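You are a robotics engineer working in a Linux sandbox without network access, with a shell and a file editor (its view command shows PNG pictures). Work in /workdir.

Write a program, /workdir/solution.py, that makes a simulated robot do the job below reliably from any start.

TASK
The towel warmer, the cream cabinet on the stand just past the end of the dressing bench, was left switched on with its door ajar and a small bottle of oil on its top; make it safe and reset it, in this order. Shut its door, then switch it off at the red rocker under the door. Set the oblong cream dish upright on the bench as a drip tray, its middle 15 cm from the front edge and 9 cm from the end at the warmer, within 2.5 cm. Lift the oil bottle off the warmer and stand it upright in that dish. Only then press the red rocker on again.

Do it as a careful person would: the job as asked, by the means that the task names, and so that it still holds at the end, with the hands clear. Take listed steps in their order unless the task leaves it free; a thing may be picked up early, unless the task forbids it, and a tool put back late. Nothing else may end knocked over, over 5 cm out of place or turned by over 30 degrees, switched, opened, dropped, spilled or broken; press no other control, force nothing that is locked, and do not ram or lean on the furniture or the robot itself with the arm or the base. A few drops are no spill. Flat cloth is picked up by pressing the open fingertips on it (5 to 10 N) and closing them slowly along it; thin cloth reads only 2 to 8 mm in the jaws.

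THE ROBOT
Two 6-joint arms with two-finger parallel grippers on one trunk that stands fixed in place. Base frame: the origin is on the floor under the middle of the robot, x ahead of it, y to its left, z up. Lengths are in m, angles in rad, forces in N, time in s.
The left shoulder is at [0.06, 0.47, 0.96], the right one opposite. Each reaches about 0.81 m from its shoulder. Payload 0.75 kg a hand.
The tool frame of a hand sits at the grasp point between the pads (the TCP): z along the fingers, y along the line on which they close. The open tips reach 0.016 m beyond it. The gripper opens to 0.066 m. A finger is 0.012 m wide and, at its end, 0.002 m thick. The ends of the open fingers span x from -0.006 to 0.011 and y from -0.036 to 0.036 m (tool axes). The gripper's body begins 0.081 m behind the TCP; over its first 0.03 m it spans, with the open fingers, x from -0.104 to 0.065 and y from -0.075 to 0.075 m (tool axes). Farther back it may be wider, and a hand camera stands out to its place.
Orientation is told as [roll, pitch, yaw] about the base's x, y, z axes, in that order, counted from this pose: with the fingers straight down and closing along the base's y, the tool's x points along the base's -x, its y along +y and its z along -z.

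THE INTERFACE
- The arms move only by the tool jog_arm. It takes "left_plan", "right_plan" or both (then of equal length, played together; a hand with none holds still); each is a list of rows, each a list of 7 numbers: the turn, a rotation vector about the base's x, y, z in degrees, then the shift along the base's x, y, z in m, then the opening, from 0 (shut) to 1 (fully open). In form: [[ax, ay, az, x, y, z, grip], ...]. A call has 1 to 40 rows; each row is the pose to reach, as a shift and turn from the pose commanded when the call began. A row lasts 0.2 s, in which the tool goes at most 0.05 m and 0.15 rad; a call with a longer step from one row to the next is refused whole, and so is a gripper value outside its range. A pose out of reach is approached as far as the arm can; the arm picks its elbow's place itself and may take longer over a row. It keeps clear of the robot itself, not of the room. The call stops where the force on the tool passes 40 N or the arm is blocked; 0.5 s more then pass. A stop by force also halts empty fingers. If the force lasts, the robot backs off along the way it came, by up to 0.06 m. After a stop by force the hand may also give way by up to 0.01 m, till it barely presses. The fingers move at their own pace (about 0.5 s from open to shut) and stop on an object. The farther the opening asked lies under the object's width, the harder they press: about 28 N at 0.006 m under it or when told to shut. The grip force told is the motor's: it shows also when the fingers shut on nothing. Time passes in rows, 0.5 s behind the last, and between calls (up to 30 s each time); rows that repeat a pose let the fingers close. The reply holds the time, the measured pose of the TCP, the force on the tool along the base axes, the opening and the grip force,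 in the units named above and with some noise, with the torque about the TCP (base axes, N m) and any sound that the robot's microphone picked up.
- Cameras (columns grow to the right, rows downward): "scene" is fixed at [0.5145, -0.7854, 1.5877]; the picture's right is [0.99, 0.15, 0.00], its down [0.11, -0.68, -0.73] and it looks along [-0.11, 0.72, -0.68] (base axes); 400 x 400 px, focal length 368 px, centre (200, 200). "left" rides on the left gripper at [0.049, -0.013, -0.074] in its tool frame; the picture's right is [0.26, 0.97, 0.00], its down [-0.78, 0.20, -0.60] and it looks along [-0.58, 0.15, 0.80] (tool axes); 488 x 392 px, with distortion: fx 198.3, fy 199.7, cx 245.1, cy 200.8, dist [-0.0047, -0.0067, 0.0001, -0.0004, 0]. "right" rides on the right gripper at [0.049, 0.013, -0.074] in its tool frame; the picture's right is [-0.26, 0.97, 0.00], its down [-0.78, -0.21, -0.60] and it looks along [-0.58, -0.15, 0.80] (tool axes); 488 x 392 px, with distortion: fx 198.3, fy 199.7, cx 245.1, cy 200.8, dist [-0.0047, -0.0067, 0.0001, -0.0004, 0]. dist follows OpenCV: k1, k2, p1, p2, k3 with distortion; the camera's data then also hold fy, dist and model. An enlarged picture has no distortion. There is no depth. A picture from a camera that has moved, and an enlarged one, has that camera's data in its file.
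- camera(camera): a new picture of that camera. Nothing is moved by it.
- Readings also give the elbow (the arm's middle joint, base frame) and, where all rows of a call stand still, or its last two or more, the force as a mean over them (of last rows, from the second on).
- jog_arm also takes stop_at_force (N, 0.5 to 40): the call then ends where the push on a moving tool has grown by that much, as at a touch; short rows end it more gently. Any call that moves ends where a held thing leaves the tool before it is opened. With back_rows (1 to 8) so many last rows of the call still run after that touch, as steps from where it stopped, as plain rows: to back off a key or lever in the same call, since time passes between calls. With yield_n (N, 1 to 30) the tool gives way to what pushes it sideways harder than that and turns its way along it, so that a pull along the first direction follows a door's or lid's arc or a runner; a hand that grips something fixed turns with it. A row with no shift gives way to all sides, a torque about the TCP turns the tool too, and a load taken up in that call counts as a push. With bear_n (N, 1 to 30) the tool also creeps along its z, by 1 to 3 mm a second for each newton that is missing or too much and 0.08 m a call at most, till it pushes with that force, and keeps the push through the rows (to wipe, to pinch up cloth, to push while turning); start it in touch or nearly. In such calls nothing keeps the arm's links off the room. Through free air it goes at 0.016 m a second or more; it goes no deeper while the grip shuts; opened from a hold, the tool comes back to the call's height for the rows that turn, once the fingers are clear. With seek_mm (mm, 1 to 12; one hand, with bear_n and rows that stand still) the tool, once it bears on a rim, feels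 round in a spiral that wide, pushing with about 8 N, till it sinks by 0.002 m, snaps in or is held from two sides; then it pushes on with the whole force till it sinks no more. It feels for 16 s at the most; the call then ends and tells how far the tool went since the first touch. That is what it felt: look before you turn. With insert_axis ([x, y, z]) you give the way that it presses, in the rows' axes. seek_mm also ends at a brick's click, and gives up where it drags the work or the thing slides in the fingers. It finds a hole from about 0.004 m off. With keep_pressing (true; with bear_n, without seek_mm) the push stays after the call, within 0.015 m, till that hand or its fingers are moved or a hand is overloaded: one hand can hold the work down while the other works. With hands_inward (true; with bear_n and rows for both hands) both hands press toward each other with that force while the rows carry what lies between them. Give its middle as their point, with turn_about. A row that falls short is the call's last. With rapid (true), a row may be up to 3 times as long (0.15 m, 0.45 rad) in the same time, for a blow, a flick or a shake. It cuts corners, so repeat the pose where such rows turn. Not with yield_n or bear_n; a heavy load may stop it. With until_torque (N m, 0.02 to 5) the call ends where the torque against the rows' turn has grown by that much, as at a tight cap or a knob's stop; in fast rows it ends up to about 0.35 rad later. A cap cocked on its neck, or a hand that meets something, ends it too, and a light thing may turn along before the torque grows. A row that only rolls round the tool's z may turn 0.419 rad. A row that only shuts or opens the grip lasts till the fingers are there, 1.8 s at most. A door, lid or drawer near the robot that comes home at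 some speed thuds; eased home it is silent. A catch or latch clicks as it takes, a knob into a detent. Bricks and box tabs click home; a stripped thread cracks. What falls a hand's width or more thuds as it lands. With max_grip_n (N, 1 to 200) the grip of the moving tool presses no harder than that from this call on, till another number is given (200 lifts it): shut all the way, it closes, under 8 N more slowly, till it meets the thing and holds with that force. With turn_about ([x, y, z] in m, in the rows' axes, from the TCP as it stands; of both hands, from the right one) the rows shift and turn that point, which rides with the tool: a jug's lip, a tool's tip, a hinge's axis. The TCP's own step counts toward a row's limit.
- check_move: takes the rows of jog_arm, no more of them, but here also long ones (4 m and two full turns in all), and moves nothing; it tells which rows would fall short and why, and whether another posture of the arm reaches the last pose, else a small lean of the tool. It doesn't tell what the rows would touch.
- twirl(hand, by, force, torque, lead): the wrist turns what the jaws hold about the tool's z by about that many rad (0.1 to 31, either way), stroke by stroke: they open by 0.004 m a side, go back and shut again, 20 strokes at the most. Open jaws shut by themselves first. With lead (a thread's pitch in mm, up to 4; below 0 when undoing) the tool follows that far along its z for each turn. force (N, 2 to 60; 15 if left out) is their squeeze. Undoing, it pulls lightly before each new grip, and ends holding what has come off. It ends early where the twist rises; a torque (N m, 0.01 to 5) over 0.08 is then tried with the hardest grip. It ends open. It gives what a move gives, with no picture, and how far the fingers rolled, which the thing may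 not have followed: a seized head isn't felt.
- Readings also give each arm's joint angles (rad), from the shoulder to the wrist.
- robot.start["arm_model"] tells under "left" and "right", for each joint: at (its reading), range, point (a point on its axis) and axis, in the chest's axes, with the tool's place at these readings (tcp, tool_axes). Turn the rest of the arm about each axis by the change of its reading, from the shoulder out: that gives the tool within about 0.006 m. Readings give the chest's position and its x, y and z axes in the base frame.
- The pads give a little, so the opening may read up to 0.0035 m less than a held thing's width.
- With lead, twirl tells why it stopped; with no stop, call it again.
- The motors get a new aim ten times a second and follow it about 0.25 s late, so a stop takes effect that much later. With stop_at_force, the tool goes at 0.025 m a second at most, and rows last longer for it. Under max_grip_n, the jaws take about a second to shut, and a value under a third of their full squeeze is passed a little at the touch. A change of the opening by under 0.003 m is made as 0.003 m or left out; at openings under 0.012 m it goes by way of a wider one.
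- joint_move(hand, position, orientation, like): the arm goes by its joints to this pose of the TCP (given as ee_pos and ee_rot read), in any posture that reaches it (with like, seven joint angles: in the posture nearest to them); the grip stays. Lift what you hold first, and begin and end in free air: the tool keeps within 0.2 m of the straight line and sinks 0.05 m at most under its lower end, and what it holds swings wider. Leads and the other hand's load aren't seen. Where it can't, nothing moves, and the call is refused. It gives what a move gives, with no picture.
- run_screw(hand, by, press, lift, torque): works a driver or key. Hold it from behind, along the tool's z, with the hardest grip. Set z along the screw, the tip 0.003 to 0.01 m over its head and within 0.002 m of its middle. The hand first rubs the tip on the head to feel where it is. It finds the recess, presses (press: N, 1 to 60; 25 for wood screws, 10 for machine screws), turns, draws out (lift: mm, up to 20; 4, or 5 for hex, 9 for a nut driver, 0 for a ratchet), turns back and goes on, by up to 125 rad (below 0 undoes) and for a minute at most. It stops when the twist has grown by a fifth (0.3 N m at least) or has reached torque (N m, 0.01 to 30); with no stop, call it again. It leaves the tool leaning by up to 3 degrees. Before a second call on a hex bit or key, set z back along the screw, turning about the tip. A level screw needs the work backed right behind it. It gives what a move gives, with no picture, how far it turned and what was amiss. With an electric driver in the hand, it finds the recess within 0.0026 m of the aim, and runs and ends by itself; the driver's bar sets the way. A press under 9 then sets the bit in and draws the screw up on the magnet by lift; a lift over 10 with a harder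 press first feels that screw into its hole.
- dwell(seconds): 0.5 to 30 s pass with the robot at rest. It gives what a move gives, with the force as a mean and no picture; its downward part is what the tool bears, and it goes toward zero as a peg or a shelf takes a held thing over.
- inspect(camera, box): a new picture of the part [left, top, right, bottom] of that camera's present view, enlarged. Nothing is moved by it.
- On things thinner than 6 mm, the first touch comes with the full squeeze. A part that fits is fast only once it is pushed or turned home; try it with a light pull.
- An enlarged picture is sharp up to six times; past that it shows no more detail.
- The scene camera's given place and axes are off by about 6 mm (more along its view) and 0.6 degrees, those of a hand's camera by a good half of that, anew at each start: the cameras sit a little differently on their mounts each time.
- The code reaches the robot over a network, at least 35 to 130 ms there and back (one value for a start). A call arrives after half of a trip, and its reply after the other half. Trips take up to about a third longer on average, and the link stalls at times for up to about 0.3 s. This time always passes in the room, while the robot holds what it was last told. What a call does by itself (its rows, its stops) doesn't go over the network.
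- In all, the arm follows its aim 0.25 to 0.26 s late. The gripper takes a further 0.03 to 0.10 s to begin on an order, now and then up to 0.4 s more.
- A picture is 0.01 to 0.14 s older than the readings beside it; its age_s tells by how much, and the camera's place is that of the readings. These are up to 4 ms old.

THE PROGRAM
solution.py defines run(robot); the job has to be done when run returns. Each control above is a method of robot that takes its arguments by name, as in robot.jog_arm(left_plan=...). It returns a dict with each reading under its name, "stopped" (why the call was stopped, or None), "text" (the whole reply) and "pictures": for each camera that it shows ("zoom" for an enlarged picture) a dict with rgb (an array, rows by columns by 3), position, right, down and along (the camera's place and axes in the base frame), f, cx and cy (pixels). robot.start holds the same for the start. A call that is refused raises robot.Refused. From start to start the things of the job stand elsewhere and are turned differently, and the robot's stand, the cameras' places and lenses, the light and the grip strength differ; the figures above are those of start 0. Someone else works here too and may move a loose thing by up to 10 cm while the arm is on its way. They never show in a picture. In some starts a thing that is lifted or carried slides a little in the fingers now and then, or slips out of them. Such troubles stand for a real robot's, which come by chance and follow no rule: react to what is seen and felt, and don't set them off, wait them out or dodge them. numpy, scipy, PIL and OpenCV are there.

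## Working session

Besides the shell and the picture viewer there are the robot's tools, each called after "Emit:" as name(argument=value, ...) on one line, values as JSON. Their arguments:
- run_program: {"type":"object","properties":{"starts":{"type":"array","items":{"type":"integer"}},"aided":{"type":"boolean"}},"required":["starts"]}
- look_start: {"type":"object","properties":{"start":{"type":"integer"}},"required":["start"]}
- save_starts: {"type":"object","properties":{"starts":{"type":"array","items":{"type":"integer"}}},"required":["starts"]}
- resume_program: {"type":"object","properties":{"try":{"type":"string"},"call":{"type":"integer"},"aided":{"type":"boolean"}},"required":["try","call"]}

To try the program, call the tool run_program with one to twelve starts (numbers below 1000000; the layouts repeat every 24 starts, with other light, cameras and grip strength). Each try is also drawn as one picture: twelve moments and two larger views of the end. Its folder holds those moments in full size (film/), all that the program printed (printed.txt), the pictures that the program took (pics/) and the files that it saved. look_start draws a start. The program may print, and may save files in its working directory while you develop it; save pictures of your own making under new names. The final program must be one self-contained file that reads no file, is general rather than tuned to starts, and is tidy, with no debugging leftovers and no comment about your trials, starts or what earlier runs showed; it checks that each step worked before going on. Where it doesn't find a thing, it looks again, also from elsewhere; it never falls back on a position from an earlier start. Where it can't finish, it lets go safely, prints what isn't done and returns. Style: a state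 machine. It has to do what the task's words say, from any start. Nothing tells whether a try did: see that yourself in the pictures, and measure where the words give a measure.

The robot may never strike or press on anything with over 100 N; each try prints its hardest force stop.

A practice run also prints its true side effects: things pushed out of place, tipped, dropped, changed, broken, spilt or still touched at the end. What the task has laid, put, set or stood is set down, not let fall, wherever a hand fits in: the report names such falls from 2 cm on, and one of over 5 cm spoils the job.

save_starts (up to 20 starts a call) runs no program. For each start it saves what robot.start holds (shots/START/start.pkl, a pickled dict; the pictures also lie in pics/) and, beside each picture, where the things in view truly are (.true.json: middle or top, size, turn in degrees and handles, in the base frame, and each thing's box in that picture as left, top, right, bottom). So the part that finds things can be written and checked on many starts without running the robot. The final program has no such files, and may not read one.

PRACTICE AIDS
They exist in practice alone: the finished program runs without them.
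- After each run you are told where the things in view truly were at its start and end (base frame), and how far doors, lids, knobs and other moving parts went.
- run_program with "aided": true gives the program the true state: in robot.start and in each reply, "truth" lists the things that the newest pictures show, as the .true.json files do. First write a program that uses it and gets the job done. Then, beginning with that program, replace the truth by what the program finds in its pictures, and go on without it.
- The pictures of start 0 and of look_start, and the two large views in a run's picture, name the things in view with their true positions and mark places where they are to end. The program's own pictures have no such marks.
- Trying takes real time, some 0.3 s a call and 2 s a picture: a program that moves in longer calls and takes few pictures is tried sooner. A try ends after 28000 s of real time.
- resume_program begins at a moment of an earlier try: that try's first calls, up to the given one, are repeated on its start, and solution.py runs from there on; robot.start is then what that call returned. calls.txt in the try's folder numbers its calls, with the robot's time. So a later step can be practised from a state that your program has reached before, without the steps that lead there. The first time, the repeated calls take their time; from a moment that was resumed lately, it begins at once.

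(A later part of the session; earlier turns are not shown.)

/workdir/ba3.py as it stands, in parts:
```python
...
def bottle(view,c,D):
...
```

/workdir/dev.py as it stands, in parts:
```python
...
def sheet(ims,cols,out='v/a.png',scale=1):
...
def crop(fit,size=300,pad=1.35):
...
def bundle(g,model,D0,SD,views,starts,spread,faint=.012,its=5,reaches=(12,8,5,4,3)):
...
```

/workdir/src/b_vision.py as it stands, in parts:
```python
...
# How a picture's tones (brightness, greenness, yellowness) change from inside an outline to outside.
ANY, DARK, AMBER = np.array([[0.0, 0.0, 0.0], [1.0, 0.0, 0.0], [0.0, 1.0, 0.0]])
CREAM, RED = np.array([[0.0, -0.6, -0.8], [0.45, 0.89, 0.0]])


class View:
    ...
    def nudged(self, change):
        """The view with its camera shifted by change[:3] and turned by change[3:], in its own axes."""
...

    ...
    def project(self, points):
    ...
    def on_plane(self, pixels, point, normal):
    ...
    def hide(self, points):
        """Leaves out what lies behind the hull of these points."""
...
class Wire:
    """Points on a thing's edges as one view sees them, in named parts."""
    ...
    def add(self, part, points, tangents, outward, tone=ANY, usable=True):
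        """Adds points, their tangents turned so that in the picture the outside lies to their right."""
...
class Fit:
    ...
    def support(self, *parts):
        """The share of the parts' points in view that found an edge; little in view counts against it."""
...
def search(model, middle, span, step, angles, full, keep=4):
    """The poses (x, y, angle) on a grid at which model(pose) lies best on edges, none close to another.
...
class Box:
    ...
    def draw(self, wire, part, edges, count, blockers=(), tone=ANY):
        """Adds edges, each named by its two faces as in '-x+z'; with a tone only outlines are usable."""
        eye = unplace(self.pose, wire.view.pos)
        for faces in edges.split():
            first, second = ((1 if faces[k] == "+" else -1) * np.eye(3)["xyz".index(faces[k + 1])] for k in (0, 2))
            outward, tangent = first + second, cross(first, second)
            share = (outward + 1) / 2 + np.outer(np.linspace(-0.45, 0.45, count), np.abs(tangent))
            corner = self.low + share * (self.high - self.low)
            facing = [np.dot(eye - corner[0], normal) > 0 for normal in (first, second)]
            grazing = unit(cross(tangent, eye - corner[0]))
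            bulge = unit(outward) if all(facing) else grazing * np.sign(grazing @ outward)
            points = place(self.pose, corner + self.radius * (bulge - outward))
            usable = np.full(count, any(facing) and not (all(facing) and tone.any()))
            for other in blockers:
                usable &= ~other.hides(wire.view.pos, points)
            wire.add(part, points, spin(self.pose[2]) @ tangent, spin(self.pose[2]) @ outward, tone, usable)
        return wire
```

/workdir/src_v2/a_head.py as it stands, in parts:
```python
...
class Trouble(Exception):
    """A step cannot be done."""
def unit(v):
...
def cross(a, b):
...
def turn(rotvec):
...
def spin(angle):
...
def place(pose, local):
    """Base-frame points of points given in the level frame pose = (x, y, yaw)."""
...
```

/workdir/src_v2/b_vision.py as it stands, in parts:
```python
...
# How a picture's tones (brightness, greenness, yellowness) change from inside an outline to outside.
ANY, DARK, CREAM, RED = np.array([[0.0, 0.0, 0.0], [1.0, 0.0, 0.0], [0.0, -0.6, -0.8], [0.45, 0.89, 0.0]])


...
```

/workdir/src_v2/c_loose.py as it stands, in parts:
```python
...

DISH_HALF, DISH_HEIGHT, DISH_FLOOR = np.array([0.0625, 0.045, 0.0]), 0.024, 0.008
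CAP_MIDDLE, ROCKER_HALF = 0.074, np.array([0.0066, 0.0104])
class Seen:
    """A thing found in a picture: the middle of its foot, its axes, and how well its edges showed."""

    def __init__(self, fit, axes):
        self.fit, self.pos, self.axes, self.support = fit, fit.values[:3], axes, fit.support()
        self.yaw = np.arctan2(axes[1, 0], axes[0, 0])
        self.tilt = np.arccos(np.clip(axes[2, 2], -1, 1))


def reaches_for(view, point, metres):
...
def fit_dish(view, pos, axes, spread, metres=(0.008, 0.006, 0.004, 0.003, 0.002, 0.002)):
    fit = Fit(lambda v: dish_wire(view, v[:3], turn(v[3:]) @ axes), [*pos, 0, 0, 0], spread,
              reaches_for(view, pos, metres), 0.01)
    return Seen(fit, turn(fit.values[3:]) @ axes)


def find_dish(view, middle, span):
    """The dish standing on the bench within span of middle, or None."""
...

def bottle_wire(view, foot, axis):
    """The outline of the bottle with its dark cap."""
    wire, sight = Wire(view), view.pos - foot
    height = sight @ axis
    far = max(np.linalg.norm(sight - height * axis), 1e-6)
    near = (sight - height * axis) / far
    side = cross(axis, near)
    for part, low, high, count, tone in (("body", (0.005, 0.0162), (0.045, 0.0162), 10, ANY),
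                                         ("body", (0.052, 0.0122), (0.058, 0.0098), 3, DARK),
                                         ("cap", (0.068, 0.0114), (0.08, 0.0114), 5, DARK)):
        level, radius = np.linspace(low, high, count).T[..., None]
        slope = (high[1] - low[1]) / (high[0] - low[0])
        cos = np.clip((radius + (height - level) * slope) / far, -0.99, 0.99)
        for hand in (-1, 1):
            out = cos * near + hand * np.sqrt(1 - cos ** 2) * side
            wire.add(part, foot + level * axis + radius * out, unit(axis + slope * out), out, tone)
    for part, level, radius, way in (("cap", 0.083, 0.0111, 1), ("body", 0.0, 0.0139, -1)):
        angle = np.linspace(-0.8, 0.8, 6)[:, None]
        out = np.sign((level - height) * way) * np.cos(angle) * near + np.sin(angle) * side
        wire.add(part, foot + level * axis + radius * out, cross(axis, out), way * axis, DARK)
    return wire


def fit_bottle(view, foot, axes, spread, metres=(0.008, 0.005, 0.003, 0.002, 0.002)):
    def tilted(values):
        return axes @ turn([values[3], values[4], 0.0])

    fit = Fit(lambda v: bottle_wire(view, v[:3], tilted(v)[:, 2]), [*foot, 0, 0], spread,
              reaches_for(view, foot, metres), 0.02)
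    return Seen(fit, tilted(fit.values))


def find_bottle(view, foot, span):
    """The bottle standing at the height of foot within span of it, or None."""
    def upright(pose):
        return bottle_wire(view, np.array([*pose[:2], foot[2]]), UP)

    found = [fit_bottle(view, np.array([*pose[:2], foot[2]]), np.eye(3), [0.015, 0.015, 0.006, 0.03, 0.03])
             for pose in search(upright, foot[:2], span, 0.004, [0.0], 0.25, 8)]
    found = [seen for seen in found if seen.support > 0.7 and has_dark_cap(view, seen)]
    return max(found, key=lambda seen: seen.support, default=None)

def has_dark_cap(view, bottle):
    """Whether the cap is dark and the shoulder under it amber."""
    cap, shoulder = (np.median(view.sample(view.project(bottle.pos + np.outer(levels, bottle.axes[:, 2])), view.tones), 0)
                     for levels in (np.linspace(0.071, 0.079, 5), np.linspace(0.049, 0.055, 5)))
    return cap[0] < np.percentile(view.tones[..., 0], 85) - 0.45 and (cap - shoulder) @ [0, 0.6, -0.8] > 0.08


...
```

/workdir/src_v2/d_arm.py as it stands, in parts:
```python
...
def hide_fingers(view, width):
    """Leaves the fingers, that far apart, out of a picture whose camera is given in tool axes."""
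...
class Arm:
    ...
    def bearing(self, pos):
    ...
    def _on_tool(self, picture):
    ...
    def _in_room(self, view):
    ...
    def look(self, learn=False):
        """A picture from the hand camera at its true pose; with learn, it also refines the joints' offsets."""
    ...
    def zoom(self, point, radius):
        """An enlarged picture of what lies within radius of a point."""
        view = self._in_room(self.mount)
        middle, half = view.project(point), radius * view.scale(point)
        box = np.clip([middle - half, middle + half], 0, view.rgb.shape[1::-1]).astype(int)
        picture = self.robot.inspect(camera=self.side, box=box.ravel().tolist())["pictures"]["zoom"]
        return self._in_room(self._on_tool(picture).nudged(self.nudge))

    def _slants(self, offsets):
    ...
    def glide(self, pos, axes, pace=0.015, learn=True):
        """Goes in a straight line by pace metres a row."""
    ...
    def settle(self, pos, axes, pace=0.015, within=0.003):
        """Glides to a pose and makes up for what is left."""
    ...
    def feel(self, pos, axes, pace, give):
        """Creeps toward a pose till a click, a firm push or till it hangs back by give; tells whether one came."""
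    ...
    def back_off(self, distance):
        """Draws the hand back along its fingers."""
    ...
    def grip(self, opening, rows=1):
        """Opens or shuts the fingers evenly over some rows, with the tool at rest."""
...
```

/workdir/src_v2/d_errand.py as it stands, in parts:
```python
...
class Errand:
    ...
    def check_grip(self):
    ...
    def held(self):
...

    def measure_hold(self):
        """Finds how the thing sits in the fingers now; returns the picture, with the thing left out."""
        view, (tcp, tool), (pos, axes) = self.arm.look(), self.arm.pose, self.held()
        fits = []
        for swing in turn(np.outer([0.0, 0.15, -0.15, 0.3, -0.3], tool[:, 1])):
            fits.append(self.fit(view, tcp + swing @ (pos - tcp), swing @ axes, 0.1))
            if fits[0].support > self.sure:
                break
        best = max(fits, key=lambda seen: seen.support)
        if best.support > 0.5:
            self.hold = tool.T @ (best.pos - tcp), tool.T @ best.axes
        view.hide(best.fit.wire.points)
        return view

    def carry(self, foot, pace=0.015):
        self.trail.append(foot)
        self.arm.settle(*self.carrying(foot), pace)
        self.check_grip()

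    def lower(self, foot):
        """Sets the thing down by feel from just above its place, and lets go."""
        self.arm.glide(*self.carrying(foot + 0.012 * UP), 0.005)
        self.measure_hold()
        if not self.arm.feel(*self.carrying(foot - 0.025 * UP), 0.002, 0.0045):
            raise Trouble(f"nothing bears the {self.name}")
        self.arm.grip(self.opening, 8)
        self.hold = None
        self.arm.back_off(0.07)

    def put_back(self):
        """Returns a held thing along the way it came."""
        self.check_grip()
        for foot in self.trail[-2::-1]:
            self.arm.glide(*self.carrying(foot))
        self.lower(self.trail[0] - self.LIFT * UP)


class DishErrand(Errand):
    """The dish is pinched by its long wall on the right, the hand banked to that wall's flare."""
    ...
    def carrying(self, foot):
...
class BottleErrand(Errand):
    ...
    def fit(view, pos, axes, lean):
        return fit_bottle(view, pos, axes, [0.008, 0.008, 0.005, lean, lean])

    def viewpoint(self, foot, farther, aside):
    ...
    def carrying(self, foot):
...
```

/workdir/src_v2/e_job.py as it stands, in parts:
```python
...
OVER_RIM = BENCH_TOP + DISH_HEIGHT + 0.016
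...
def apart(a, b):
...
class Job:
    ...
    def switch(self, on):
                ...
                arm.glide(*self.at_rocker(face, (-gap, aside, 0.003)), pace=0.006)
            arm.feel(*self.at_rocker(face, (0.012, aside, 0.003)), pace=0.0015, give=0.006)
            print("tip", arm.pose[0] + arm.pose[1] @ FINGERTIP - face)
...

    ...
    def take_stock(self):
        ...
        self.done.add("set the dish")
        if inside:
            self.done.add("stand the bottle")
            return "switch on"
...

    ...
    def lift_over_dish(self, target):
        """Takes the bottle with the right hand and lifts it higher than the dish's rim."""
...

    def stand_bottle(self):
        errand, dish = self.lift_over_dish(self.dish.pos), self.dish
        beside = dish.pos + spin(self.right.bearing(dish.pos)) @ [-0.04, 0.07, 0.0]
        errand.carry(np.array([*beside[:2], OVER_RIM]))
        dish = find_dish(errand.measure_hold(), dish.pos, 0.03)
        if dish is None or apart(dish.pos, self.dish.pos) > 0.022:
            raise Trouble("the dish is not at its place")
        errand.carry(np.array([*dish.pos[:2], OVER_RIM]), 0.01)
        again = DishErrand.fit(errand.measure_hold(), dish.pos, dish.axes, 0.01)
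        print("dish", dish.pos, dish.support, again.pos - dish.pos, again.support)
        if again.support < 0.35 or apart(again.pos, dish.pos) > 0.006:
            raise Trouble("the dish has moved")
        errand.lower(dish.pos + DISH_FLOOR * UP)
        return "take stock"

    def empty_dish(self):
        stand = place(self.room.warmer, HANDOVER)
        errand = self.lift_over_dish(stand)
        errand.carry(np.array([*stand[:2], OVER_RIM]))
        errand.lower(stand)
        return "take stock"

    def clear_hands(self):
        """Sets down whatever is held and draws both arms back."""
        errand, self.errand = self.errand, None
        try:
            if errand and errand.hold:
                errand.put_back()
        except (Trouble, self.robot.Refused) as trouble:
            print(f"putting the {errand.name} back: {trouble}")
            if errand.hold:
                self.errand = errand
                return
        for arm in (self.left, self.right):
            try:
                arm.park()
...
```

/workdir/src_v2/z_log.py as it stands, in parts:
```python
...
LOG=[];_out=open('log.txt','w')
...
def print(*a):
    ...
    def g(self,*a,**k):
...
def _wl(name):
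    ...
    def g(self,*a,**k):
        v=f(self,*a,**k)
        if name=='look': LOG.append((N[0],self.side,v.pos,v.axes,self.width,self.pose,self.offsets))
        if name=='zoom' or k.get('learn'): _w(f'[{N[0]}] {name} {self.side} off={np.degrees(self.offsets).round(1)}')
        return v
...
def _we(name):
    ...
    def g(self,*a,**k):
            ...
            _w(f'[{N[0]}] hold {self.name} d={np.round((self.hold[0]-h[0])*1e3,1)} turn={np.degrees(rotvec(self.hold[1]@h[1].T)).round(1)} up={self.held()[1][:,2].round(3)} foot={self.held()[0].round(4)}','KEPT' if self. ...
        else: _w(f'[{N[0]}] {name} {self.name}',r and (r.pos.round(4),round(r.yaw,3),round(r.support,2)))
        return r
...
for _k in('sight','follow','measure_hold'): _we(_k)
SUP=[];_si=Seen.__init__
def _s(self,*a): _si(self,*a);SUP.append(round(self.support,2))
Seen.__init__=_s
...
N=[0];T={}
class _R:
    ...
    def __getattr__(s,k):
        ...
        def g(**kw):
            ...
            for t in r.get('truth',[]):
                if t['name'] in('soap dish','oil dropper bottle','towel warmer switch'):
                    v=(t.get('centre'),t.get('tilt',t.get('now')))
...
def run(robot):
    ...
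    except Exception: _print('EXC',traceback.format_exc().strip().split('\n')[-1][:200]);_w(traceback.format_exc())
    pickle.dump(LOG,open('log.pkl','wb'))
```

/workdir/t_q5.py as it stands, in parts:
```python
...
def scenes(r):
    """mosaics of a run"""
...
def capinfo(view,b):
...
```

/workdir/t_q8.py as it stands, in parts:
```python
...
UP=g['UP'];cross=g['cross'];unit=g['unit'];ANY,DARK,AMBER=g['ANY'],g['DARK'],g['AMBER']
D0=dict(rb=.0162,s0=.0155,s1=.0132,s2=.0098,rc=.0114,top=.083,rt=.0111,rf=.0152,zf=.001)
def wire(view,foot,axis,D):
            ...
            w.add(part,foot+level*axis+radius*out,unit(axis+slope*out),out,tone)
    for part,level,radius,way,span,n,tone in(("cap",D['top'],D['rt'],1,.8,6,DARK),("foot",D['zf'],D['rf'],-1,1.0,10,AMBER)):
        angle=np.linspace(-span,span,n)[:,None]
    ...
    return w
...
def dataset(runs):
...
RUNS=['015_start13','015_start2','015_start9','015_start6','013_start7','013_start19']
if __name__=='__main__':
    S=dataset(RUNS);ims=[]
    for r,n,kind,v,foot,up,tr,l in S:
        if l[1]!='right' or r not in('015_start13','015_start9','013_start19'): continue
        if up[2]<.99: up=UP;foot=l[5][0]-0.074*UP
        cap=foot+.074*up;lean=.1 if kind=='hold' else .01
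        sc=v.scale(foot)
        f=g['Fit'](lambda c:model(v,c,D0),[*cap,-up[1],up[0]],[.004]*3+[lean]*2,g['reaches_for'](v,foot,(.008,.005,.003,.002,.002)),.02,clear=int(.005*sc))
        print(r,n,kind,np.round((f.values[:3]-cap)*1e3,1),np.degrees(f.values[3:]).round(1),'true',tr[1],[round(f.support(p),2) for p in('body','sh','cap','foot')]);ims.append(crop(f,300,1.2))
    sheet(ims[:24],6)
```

View /workdir/v/a.png

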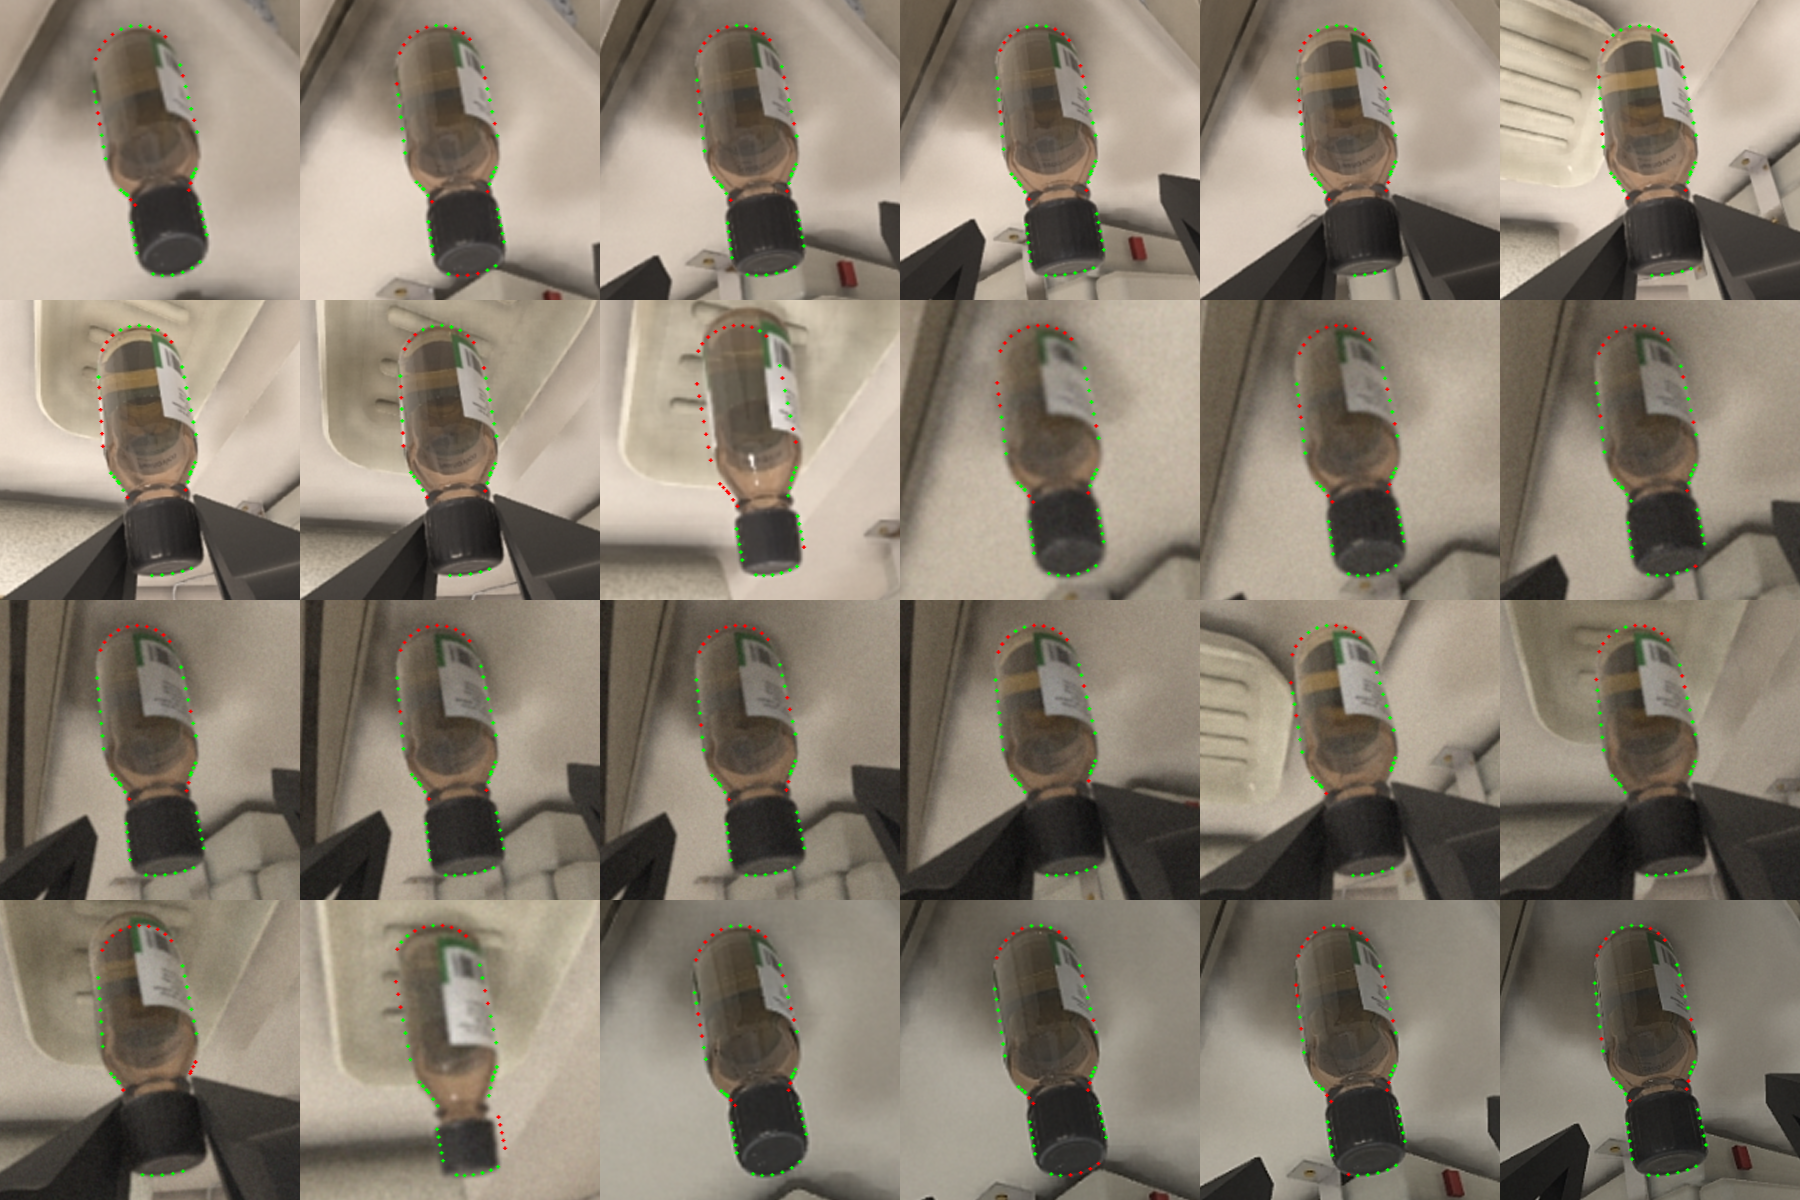

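```bash
cd /workdir && cp src_v2/b_vision.py src/b_vision.py && python3 - <<'E'
p='src/b_vision.py';s=open(p).read()
s=s.replace('''ANY, DARK, CREAM, RED = np.array([[0.0, 0.0, 0.0], [1.0, 0.0, 0.0], [0.0, -0.6, -0.8], [0.45, 0.89, 0.0]])
''','''ANY, DARK, AMBER = np.array([[0.0, 0.0, 0.0], [1.0, 0.0, 0.0], [0.0, 1.0, 0.0]])
CREAM, RED = np.array([[0.0, -0.6, -0.8], [0.45, 0.89, 0.0]])
''')
open(p,'w').write(s)
s=open('t_q8.py').read()
s=s[:s.index("if __name__")]
s=s.replace("rf=.0152,zf=.001)","zl=.007,zu=.040)")
a=s.index("    for part,level,radius,way,span");b=s.index("    return w\n")
s=s[:a]+'''    angle=np.linspace(-.8,.8,6)[:,None]
    out=np.sign(D['top']-height)*np.cos(angle)*near+np.sin(angle)*side
    w.add('cap',foot+D['top']*axis+D['rt']*out,cross(axis,out),axis,DARK)
    angle=np.linspace(-1.1,1.1,14)[:,None];out=np.cos(angle)*near+np.sin(angle)*side
    w.add('low',foot+D['zl']*axis+D['rb']*out,cross(axis,out),-axis,-.15*AMBER)
    w.add('up',foot+D['zu']*axis+D['rb']*out,cross(axis,out),axis,-.3*AMBER-.1*DARK)
'''+s[b:]
s+='''
if __name__=='__main__':
    S=dataset(RUNS)
    V=[];C=[]
    for r,n,kind,v,foot,up,tr,l in S:
        if kind=='hold' or tr[1]>0: continue
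        V.append(v);C.append([*(foot+.074*UP),0,0])
    print(len(V))
    D,Cs,fits=bundle(g,model,D0,[1e-5,.001,.001,.001,.001,1e-5,.001,.004,.004],V,C,[.004]*3+[.012]*2,faint=.02,reaches=(10,6,4,3))
    sheet([crop(f,300,1.2) for f in fits[::3]][:24],6)
'''
open('t_q8.py','w').write(s)
E
python3 t_q8.py
```

```text
50
{'rb': 0.0162, 's0': 0.0152, 's1': 0.013, 's2': 0.0088, 'rc': 0.0114, 'top': 0.083, 'rt': 0.0105, 'zl': 0.006, 'zu': 0.0413} [0.86, 0.83, 0.86, 0.91, 0.53, 0.6, 0.6, 0.59, 0.84, 0.87, 0.91, 0.93, 0.57, 0.56, 0.64, 0.63, 0.86, 0.88, 0.92, 0.88, 0.61, 0.59, 0.61, 0.64, 0.66, 0.64, 0.86, 0.83, 0.91, 0.95, 0.59, 0.57, 0.61, 0.61, 0.74, 0.86, 0.93, 0.87, 0.61, 0.61, 0.63, 0.6, 0.87, 0.84, 0.9, 0.94, 0.51, 0.57, 0.51, 0.56] 0.16164015657108577
```

View /workdir/v/a.png

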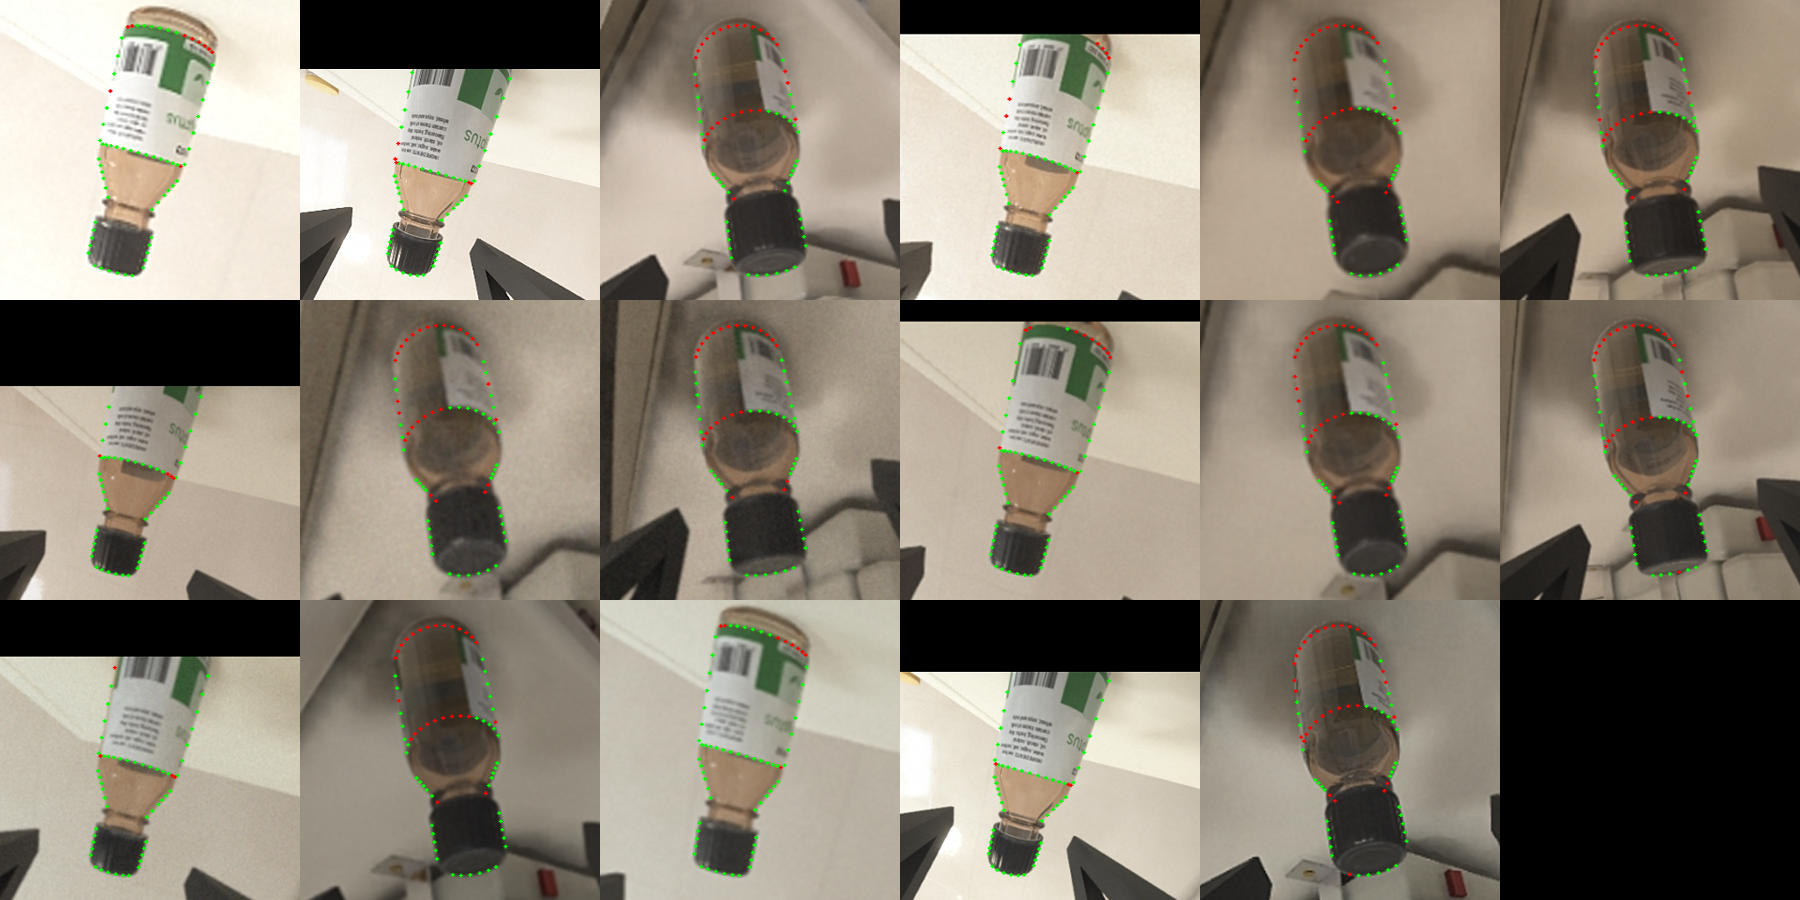

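```bash
cd /workdir && python3 - <<'E'
p='src/c_loose.py';s=open(p).read()
s=s.replace('''DISH_HALF, DISH_HEIGHT, DISH_FLOOR = np.array([0.0625, 0.045, 0.0]), 0.024, 0.008''','''DISH_HALF, DISH_HEIGHT, DISH_FLOOR = np.array([0.0625, 0.045, 0.0]), 0.024, 0.008''')
s=s.replace('''    def __init__(self, fit, axes):
        self.fit, self.pos, self.axes, self.support = fit, fit.values[:3], axes, fit.support()
''','''    def __init__(self, fit, pos, axes, *parts):
        self.fit, self.pos, self.axes, self.support = fit, pos, axes, fit.support(*parts)
''')
s=s.replace("return Seen(fit, turn(fit.values[3:]) @ axes)","return Seen(fit, fit.values[:3], turn(fit.values[3:]) @ axes)")
a=s.index('def bottle_wire');b=s.index('def has_dark_cap')
s=s[:a]+'''def bottle_wire(view, foot, axis):
    """The bottle's outline, and the edges of its label, which does not go all the way round."""
    wire, sight = Wire(view), view.pos - foot
    height = sight @ axis
    far = max(np.linalg.norm(sight - height * axis), 1e-6)
    near = (sight - height * axis) / far
    side = cross(axis, near)
    for low, high, count, tone in (((0.008, 0.0162), (0.04, 0.0162), 8, ANY),
                                   ((0.046, 0.0152), (0.055, 0.0104), 5, AMBER),
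                                   ((0.069, 0.0114), (0.08, 0.0114), 5, DARK)):
        level, radius = np.linspace(low, high, count).T[..., None]
        slope = (high[1] - low[1]) / (high[0] - low[0])
        cos = np.clip((radius + (height - level) * slope) / far, -0.99, 0.99)
        for hand in (-1, 1):
            out = cos * near + hand * np.sqrt(1 - cos ** 2) * side
            wire.add("outline", foot + level * axis + radius * out, unit(axis + slope * out), out, tone)
    for part, level, radius, way, facing, span, tone in (
            ("outline", 0.083, 0.0105, 1, np.sign(0.083 - height), 0.8, DARK),
            ("foot", 0.001, 0.015, -1, 1, 0.9, AMBER),
            ("label", 0.006, 0.0162, -1, 1, 1.1, -0.3 * AMBER),
            ("label", 0.0413, 0.0162, 1, 1, 1.1, -0.3 * AMBER - 0.1 * DARK)):
        angle = np.linspace(-span, span, int(12 * span))[:, None]
        out = facing * np.cos(angle) * near + np.sin(angle) * side
        wire.add(part, foot + level * axis + radius * out, cross(axis, out), way * axis, tone)
    return wire


def fit_bottle(view, foot, axes, spread, metres=(0.008, 0.005, 0.003, 0.002, 0.002)):
    """Fits the place of the bottle's cap and its lean about that."""
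    def pose(values):
        leaning = axes @ turn([values[3], values[4], 0.0])
        return values[:3] - CAP_MIDDLE * leaning[:, 2], leaning

    def model(values):
        foot, leaning = pose(values)
        return bottle_wire(view, foot, leaning[:, 2])

    fit = Fit(model, [*(foot + CAP_MIDDLE * axes[:, 2]), 0, 0], spread, reaches_for(view, foot, metres), 0.02)
    return Seen(fit, *pose(fit.values), "outline")


def find_bottle(view, foot, span):
    """The bottle standing, if aslant, at the height of foot within span of it, or None."""
    def upright(pose):
        return bottle_wire(view, np.array([*pose[:2], foot[2]]), UP)

    found = []
    for pose in search(upright, foot[:2], span, 0.004, [0.0], 0.25, 8):
        seen = fit_bottle(view, np.array([*pose[:2], foot[2]]), np.eye(3), [0.015, 0.015, 0.006, 0.05, 0.05])
        if has_dark_cap(view, seen):
            cap = seen.pos + CAP_MIDDLE * seen.axes[:, 2]
            found += [seen] + [fit_bottle(view, cap - CAP_MIDDLE * axes[:, 2], axes, [0.008, 0.008, 0.005, 0.05, 0.05])
                               for axes in turn(np.outer([-0.18, 0.18], EY))]
    found = [seen for seen in found if seen.support > 0.7 and has_dark_cap(view, seen)]
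    return max(found, key=lambda seen: seen.support - 0.3 * seen.tilt, default=None)


'''+s[b:]
open(p,'w').write(s)

p='src/d_arm.py';s=open(p).read()
s=s.replace("        return self._in_room(self._on_tool(picture).nudged(self.nudge))\n","        return self._in_room(hide_fingers(self._on_tool(picture).nudged(self.nudge), self.width))\n")
open(p,'w').write(s)

p='src/d_errand.py';s=open(p).read()
a=s.index('    def measure_hold');b=s.index('    def put_back')
s=s[:a]+'''    def measure_hold(self):
        """Finds how the thing sits in the fingers now."""
        view, (tcp, tool), (pos, axes) = self.close_look(), self.arm.pose, self.held()
        fits = []
        for swing in turn(np.outer([0.0, 0.15, -0.15, 0.3, -0.3], tool[:, 1])):
            fits.append(self.fit(view, tcp + swing @ (pos - tcp), swing @ axes, 0.1))
            if fits[0].support > self.sure:
                break
        best = max(fits, key=lambda seen: seen.support)
        if best.support > 0.5:
            self.hold = tool.T @ (best.pos - tcp), tool.T @ best.axes

    def close_look(self):
        return self.arm.look()

    def carry(self, foot, pace=0.015):
        self.trail.append(foot)
        self.arm.settle(*self.carrying(foot), pace)
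        self.check_grip()

    def touch_down(self, foot):
        """Lowers the thing by feel from just above its place."""
        self.arm.glide(*self.carrying(foot + 0.012 * UP), 0.005)
        self.measure_hold()
        if not self.arm.feel(*self.carrying(foot - 0.025 * UP), 0.002, 0.0045):
            raise Trouble(f"nothing bears the {self.name}")

    def let_go(self):
        self.arm.grip(self.opening, 8)
        self.hold = None
        self.arm.back_off(0.07)

    def lower(self, foot):
        self.touch_down(foot)
        self.let_go()

'''+s[b:]
s=s.replace('''        return fit_bottle(view, pos, axes, [0.008, 0.008, 0.005, lean, lean])
''','''        return fit_bottle(view, pos, axes, [0.005, 0.005, 0.005, lean, lean])

    def close_look(self):
        foot, axes = self.held()
        return self.arm.zoom(foot + 0.045 * axes[:, 2], 0.055)

    def look_past(self):
        """A picture with the held bottle left out."""
        view, (foot, axes) = self.arm.look(), self.held()
        view.hide(bottle_wire(view, foot, axes[:, 2]).points)
        return view
''')
open(p,'w').write(s)

p='src/e_job.py';s=open(p).read()
s=s.replace("(0.012, aside, 0.003)), pace=0.0015","(0.016, aside, 0.003)), pace=0.0015")
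a=s.index('    def stand_bottle');b=s.index('    def empty_dish')
s=s[:a]+'''    def stand_bottle(self):
        """The bottle stands upright only midway between two of the dish's ribs, so that is checked at touch."""
        errand, dish = self.lift_over_dish(self.dish.pos), self.dish
        beside = dish.pos + spin(self.right.bearing(dish.pos)) @ [-0.04, 0.07, 0.0]
        errand.carry(np.array([*beside[:2], OVER_RIM]))
        errand.measure_hold()
        dish = find_dish(errand.look_past(), dish.pos, 0.03)
        if dish is None or apart(dish.pos, self.dish.pos) > 0.022:
            raise Trouble("the dish is not at its place")
        errand.carry(np.array([*dish.pos[:2], OVER_RIM]), 0.01)
        errand.measure_hold()
        dish = self.dish_under(errand, dish)[0]
        target = dish.pos + DISH_FLOOR * UP
        for _ in range(4):
            errand.touch_down(target)
            errand.measure_hold()
            dish, miss = self.dish_under(errand, dish)
            print("touch", errand.held()[0], dish.pos, dish.support, miss)
            if abs(miss[0]) < 0.002 and abs(miss[1]) < 0.008:
                break
            target = errand.held()[0] - dish.axes @ miss
        errand.let_go()
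        return "take stock"

    @staticmethod
    def dish_under(errand, dish):
        """The dish seen past the held bottle, and how far off its middle the bottle's foot shows, in its axes."""
        view = errand.look_past()
        again = DishErrand.fit(view, dish.pos, dish.axes, 0.01)
        if again.support < 0.35 or apart(again.pos, dish.pos) > 0.008:
            raise Trouble("the dish has moved")
        middle = again.pos + DISH_FLOOR * UP
        return again, (view.on_plane(view.project(errand.held()[0]), middle, UP) - middle) @ again.axes

'''+s[b:]
s=s.replace('''        if inside:
            self.done.add("stand the bottle")''','''        if inside and self.bottle.tilt < 0.08:
            self.done.add("stand the bottle")''')
open(p,'w').write(s)

p='src/z_log.py';s=open(p).read()
s=s.replace("if name=='look': LOG.append((N[0],self.side,v.pos,v.axes,self.width,self.pose,self.offsets))","(LOG if name=='look' else ZLOG).append((N[0],self.side,v.pos,v.axes,self.width,self.pose,self.offsets))")
s=s.replace("LOG=[];","LOG=[];ZLOG=[];").replace("pickle.dump(LOG,open('log.pkl','wb'))","pickle.dump(LOG,open('log.pkl','wb'));pickle.dump(ZLOG,open('zlog.pkl','wb'))")
s=s.replace("if name=='zoom' or k.get('learn')","if k.get('learn')")
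s=s.replace("'oil dropper bottle','towel","'oil dropper bottle','lid','towel")
s=s.replace("SUP=[];_si=Seen.__init__\ndef _s(self,*a): _si(self,*a);SUP.append(round(self.support,2))","SUP=[];_si=Seen.__init__\ndef _s(self,*a): _si(self,*a);SUP.append(round(float(self.support),2))")
s=s.replace("r and (r.pos.round(4),round(r.yaw,3),round(r.support,2))","r and (r.pos.round(4),round(float(r.yaw),3),round(float(r.support),2),round(float(np.degrees(r.tilt)),1))")
open(p,'w').write(s)
E
cat > t_q9.py <<'E'
from t_q5 import *
import time
ims=[]
for r,tt in zip(['015_start13','015_start2','015_start9','015_start6','013_start7','013_start19'],(10,0,13,8,9,13)):
    room,S=scenes(r);w=room.warmer
    for n,v in S[2:]:
        t=time.time();b=None
        for foot,span in((g['place'](room.corner,(.15,-.09,.858)),.04),(g['place'](w,(.15,-.2,1.14)),(.16,.22)),(g['place'](w,(.005,-.52,.8)),(.12,.1))):
            b=b or g['find_bottle'](v,foot,span)
        print(r,n,b and (b.pos,round(b.support,2),np.degrees(b.axes[:2,2]).round(1),capinfo(v,b)),'true end',tt,round(time.time()-t,1))
        if b and n>100: ims.append(crop(b.fit,300))
sheet(ims,6)
E
python3 t_q9.py
```

```text
015_start13 82 (array([0.5291, 0.1889, 1.1366]), np.float64(0.98), array([-0.1, -0.5]), (0.84, 0.354)) true end 10 1.2
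015_start13 129 (array([0.5292, 0.189 , 1.1366]), np.float64(0.98), array([-0.1, -0.5]), (0.84, 0.343)) true end 10 1.1
015_start13 178 (array([ 0.3977, -0.0358,  0.8005]), np.float64(0.8), array([-0.2, -0.9]), (0.86, 0.111)) true end 10 1.5
015_start13 222 (array([ 0.4947, -0.1837,  0.8581]), np.float64(0.91), array([ 9.7, -1. ]), (0.85, 0.234)) true end 10 0.4
015_start13 270 (array([ 0.4949, -0.1836,  0.858 ]), np.float64(0.91), array([ 9.7, -1.1]), (0.86, 0.238)) true end 10 0.4
015_start2 77 (array([0.6273, 0.1899, 1.1379]), np.float64(0.82), array([0.1, 0.1]), (0.97, 0.392)) true end 0 1.2
015_start2 123 (array([0.6289, 0.1806, 1.142 ]), np.float64(0.87), array([ 0.4, -0.6]), (0.99, 0.359)) true end 0 1.4
015_start2 173 (array([ 0.5059, -0.0339,  0.7983]), np.float64(0.93), array([-0.2, -0.5]), (0.81, 0.201)) true end 0 1.6
015_start2 219 (array([ 0.6017, -0.1889,  0.8556]), np.float64(0.84), array([-0.1, -0.7]), (0.78, 0.081)) true end 0 0.5
015_start9 80 (array([0.6765, 0.1898, 1.1393]), np.float64(1.0), array([ 0.1, -0. ]), (0.97, 0.395)) true end 13 1.3
015_start9 121 (array([0.6765, 0.1898, 1.1393]), np.float64(1.0), array([ 0.1, -0.1]), (0.98, 0.399)) true end 13 1.3
015_start9 171 (array([ 0.556 , -0.0367,  0.7988]), np.float64(1.0), array([ 0.1, -0.5]), (0.84, 0.289)) true end 13 1.4
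015_start9 221 (array([ 0.6426, -0.1842,  0.8585]), np.float64(0.98), array([11.8, -0.3]), (0.87, 0.298)) true end 13 0.4
015_start6 80 (array([0.6762, 0.2438, 1.1405]), np.float64(0.87), array([-0.,  0.]), (1.02, 0.375)) true end 8 1.2
015_start6 125 (array([0.6766, 0.2399, 1.1422]), np.float64(0.89), array([ 0. , -0.3]), (1.06, 0.375)) true end 8 1.3
015_start6 175 (array([0.5562, 0.0272, 0.7999]), np.float64(0.98), array([-0.1, -0.4]), (0.84, 0.238)) true end 8 1.6
015_start6 224 (array([ 0.6434, -0.1288,  0.8583]), np.float64(0.87), array([ 8.3, -0.4]), (0.79, 0.126)) true end 8 0.4
013_start7 93 (array([0.576 , 0.3513, 1.1348]), np.float64(0.87), array([0.2, 0.3]), (1.01, 0.409)) true end 9 1.4
013_start7 144 (array([0.5762, 0.351 , 1.1348]), np.float64(0.87), array([0.1, 0.4]), (1.02, 0.396)) true end 9 1.4
013_start7 192 (array([0.4479, 0.1132, 0.7974]), np.float64(0.96), array([-0.3, -0.4]), (0.87, 0.209)) true end 9 1.5
013_start7 236 (array([ 0.546 , -0.033 ,  0.8574]), np.float64(0.82), array([ 9.1, -0.9]), (0.87, 0.104)) true end 9 0.4
013_start19 76 (array([0.5801, 0.2411, 1.1395]), np.float64(0.96), array([-0.1, -0.1]), (0.84, 0.314)) true end 13 1.1
013_start19 122 (array([0.581 , 0.2434, 1.1377]), np.float64(0.98), array([0., 0.]), (0.85, 0.316)) true end 13 1.1
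013_start19 170 None true end 13 1.3
013_start19 215 None true end 13 1.4
```

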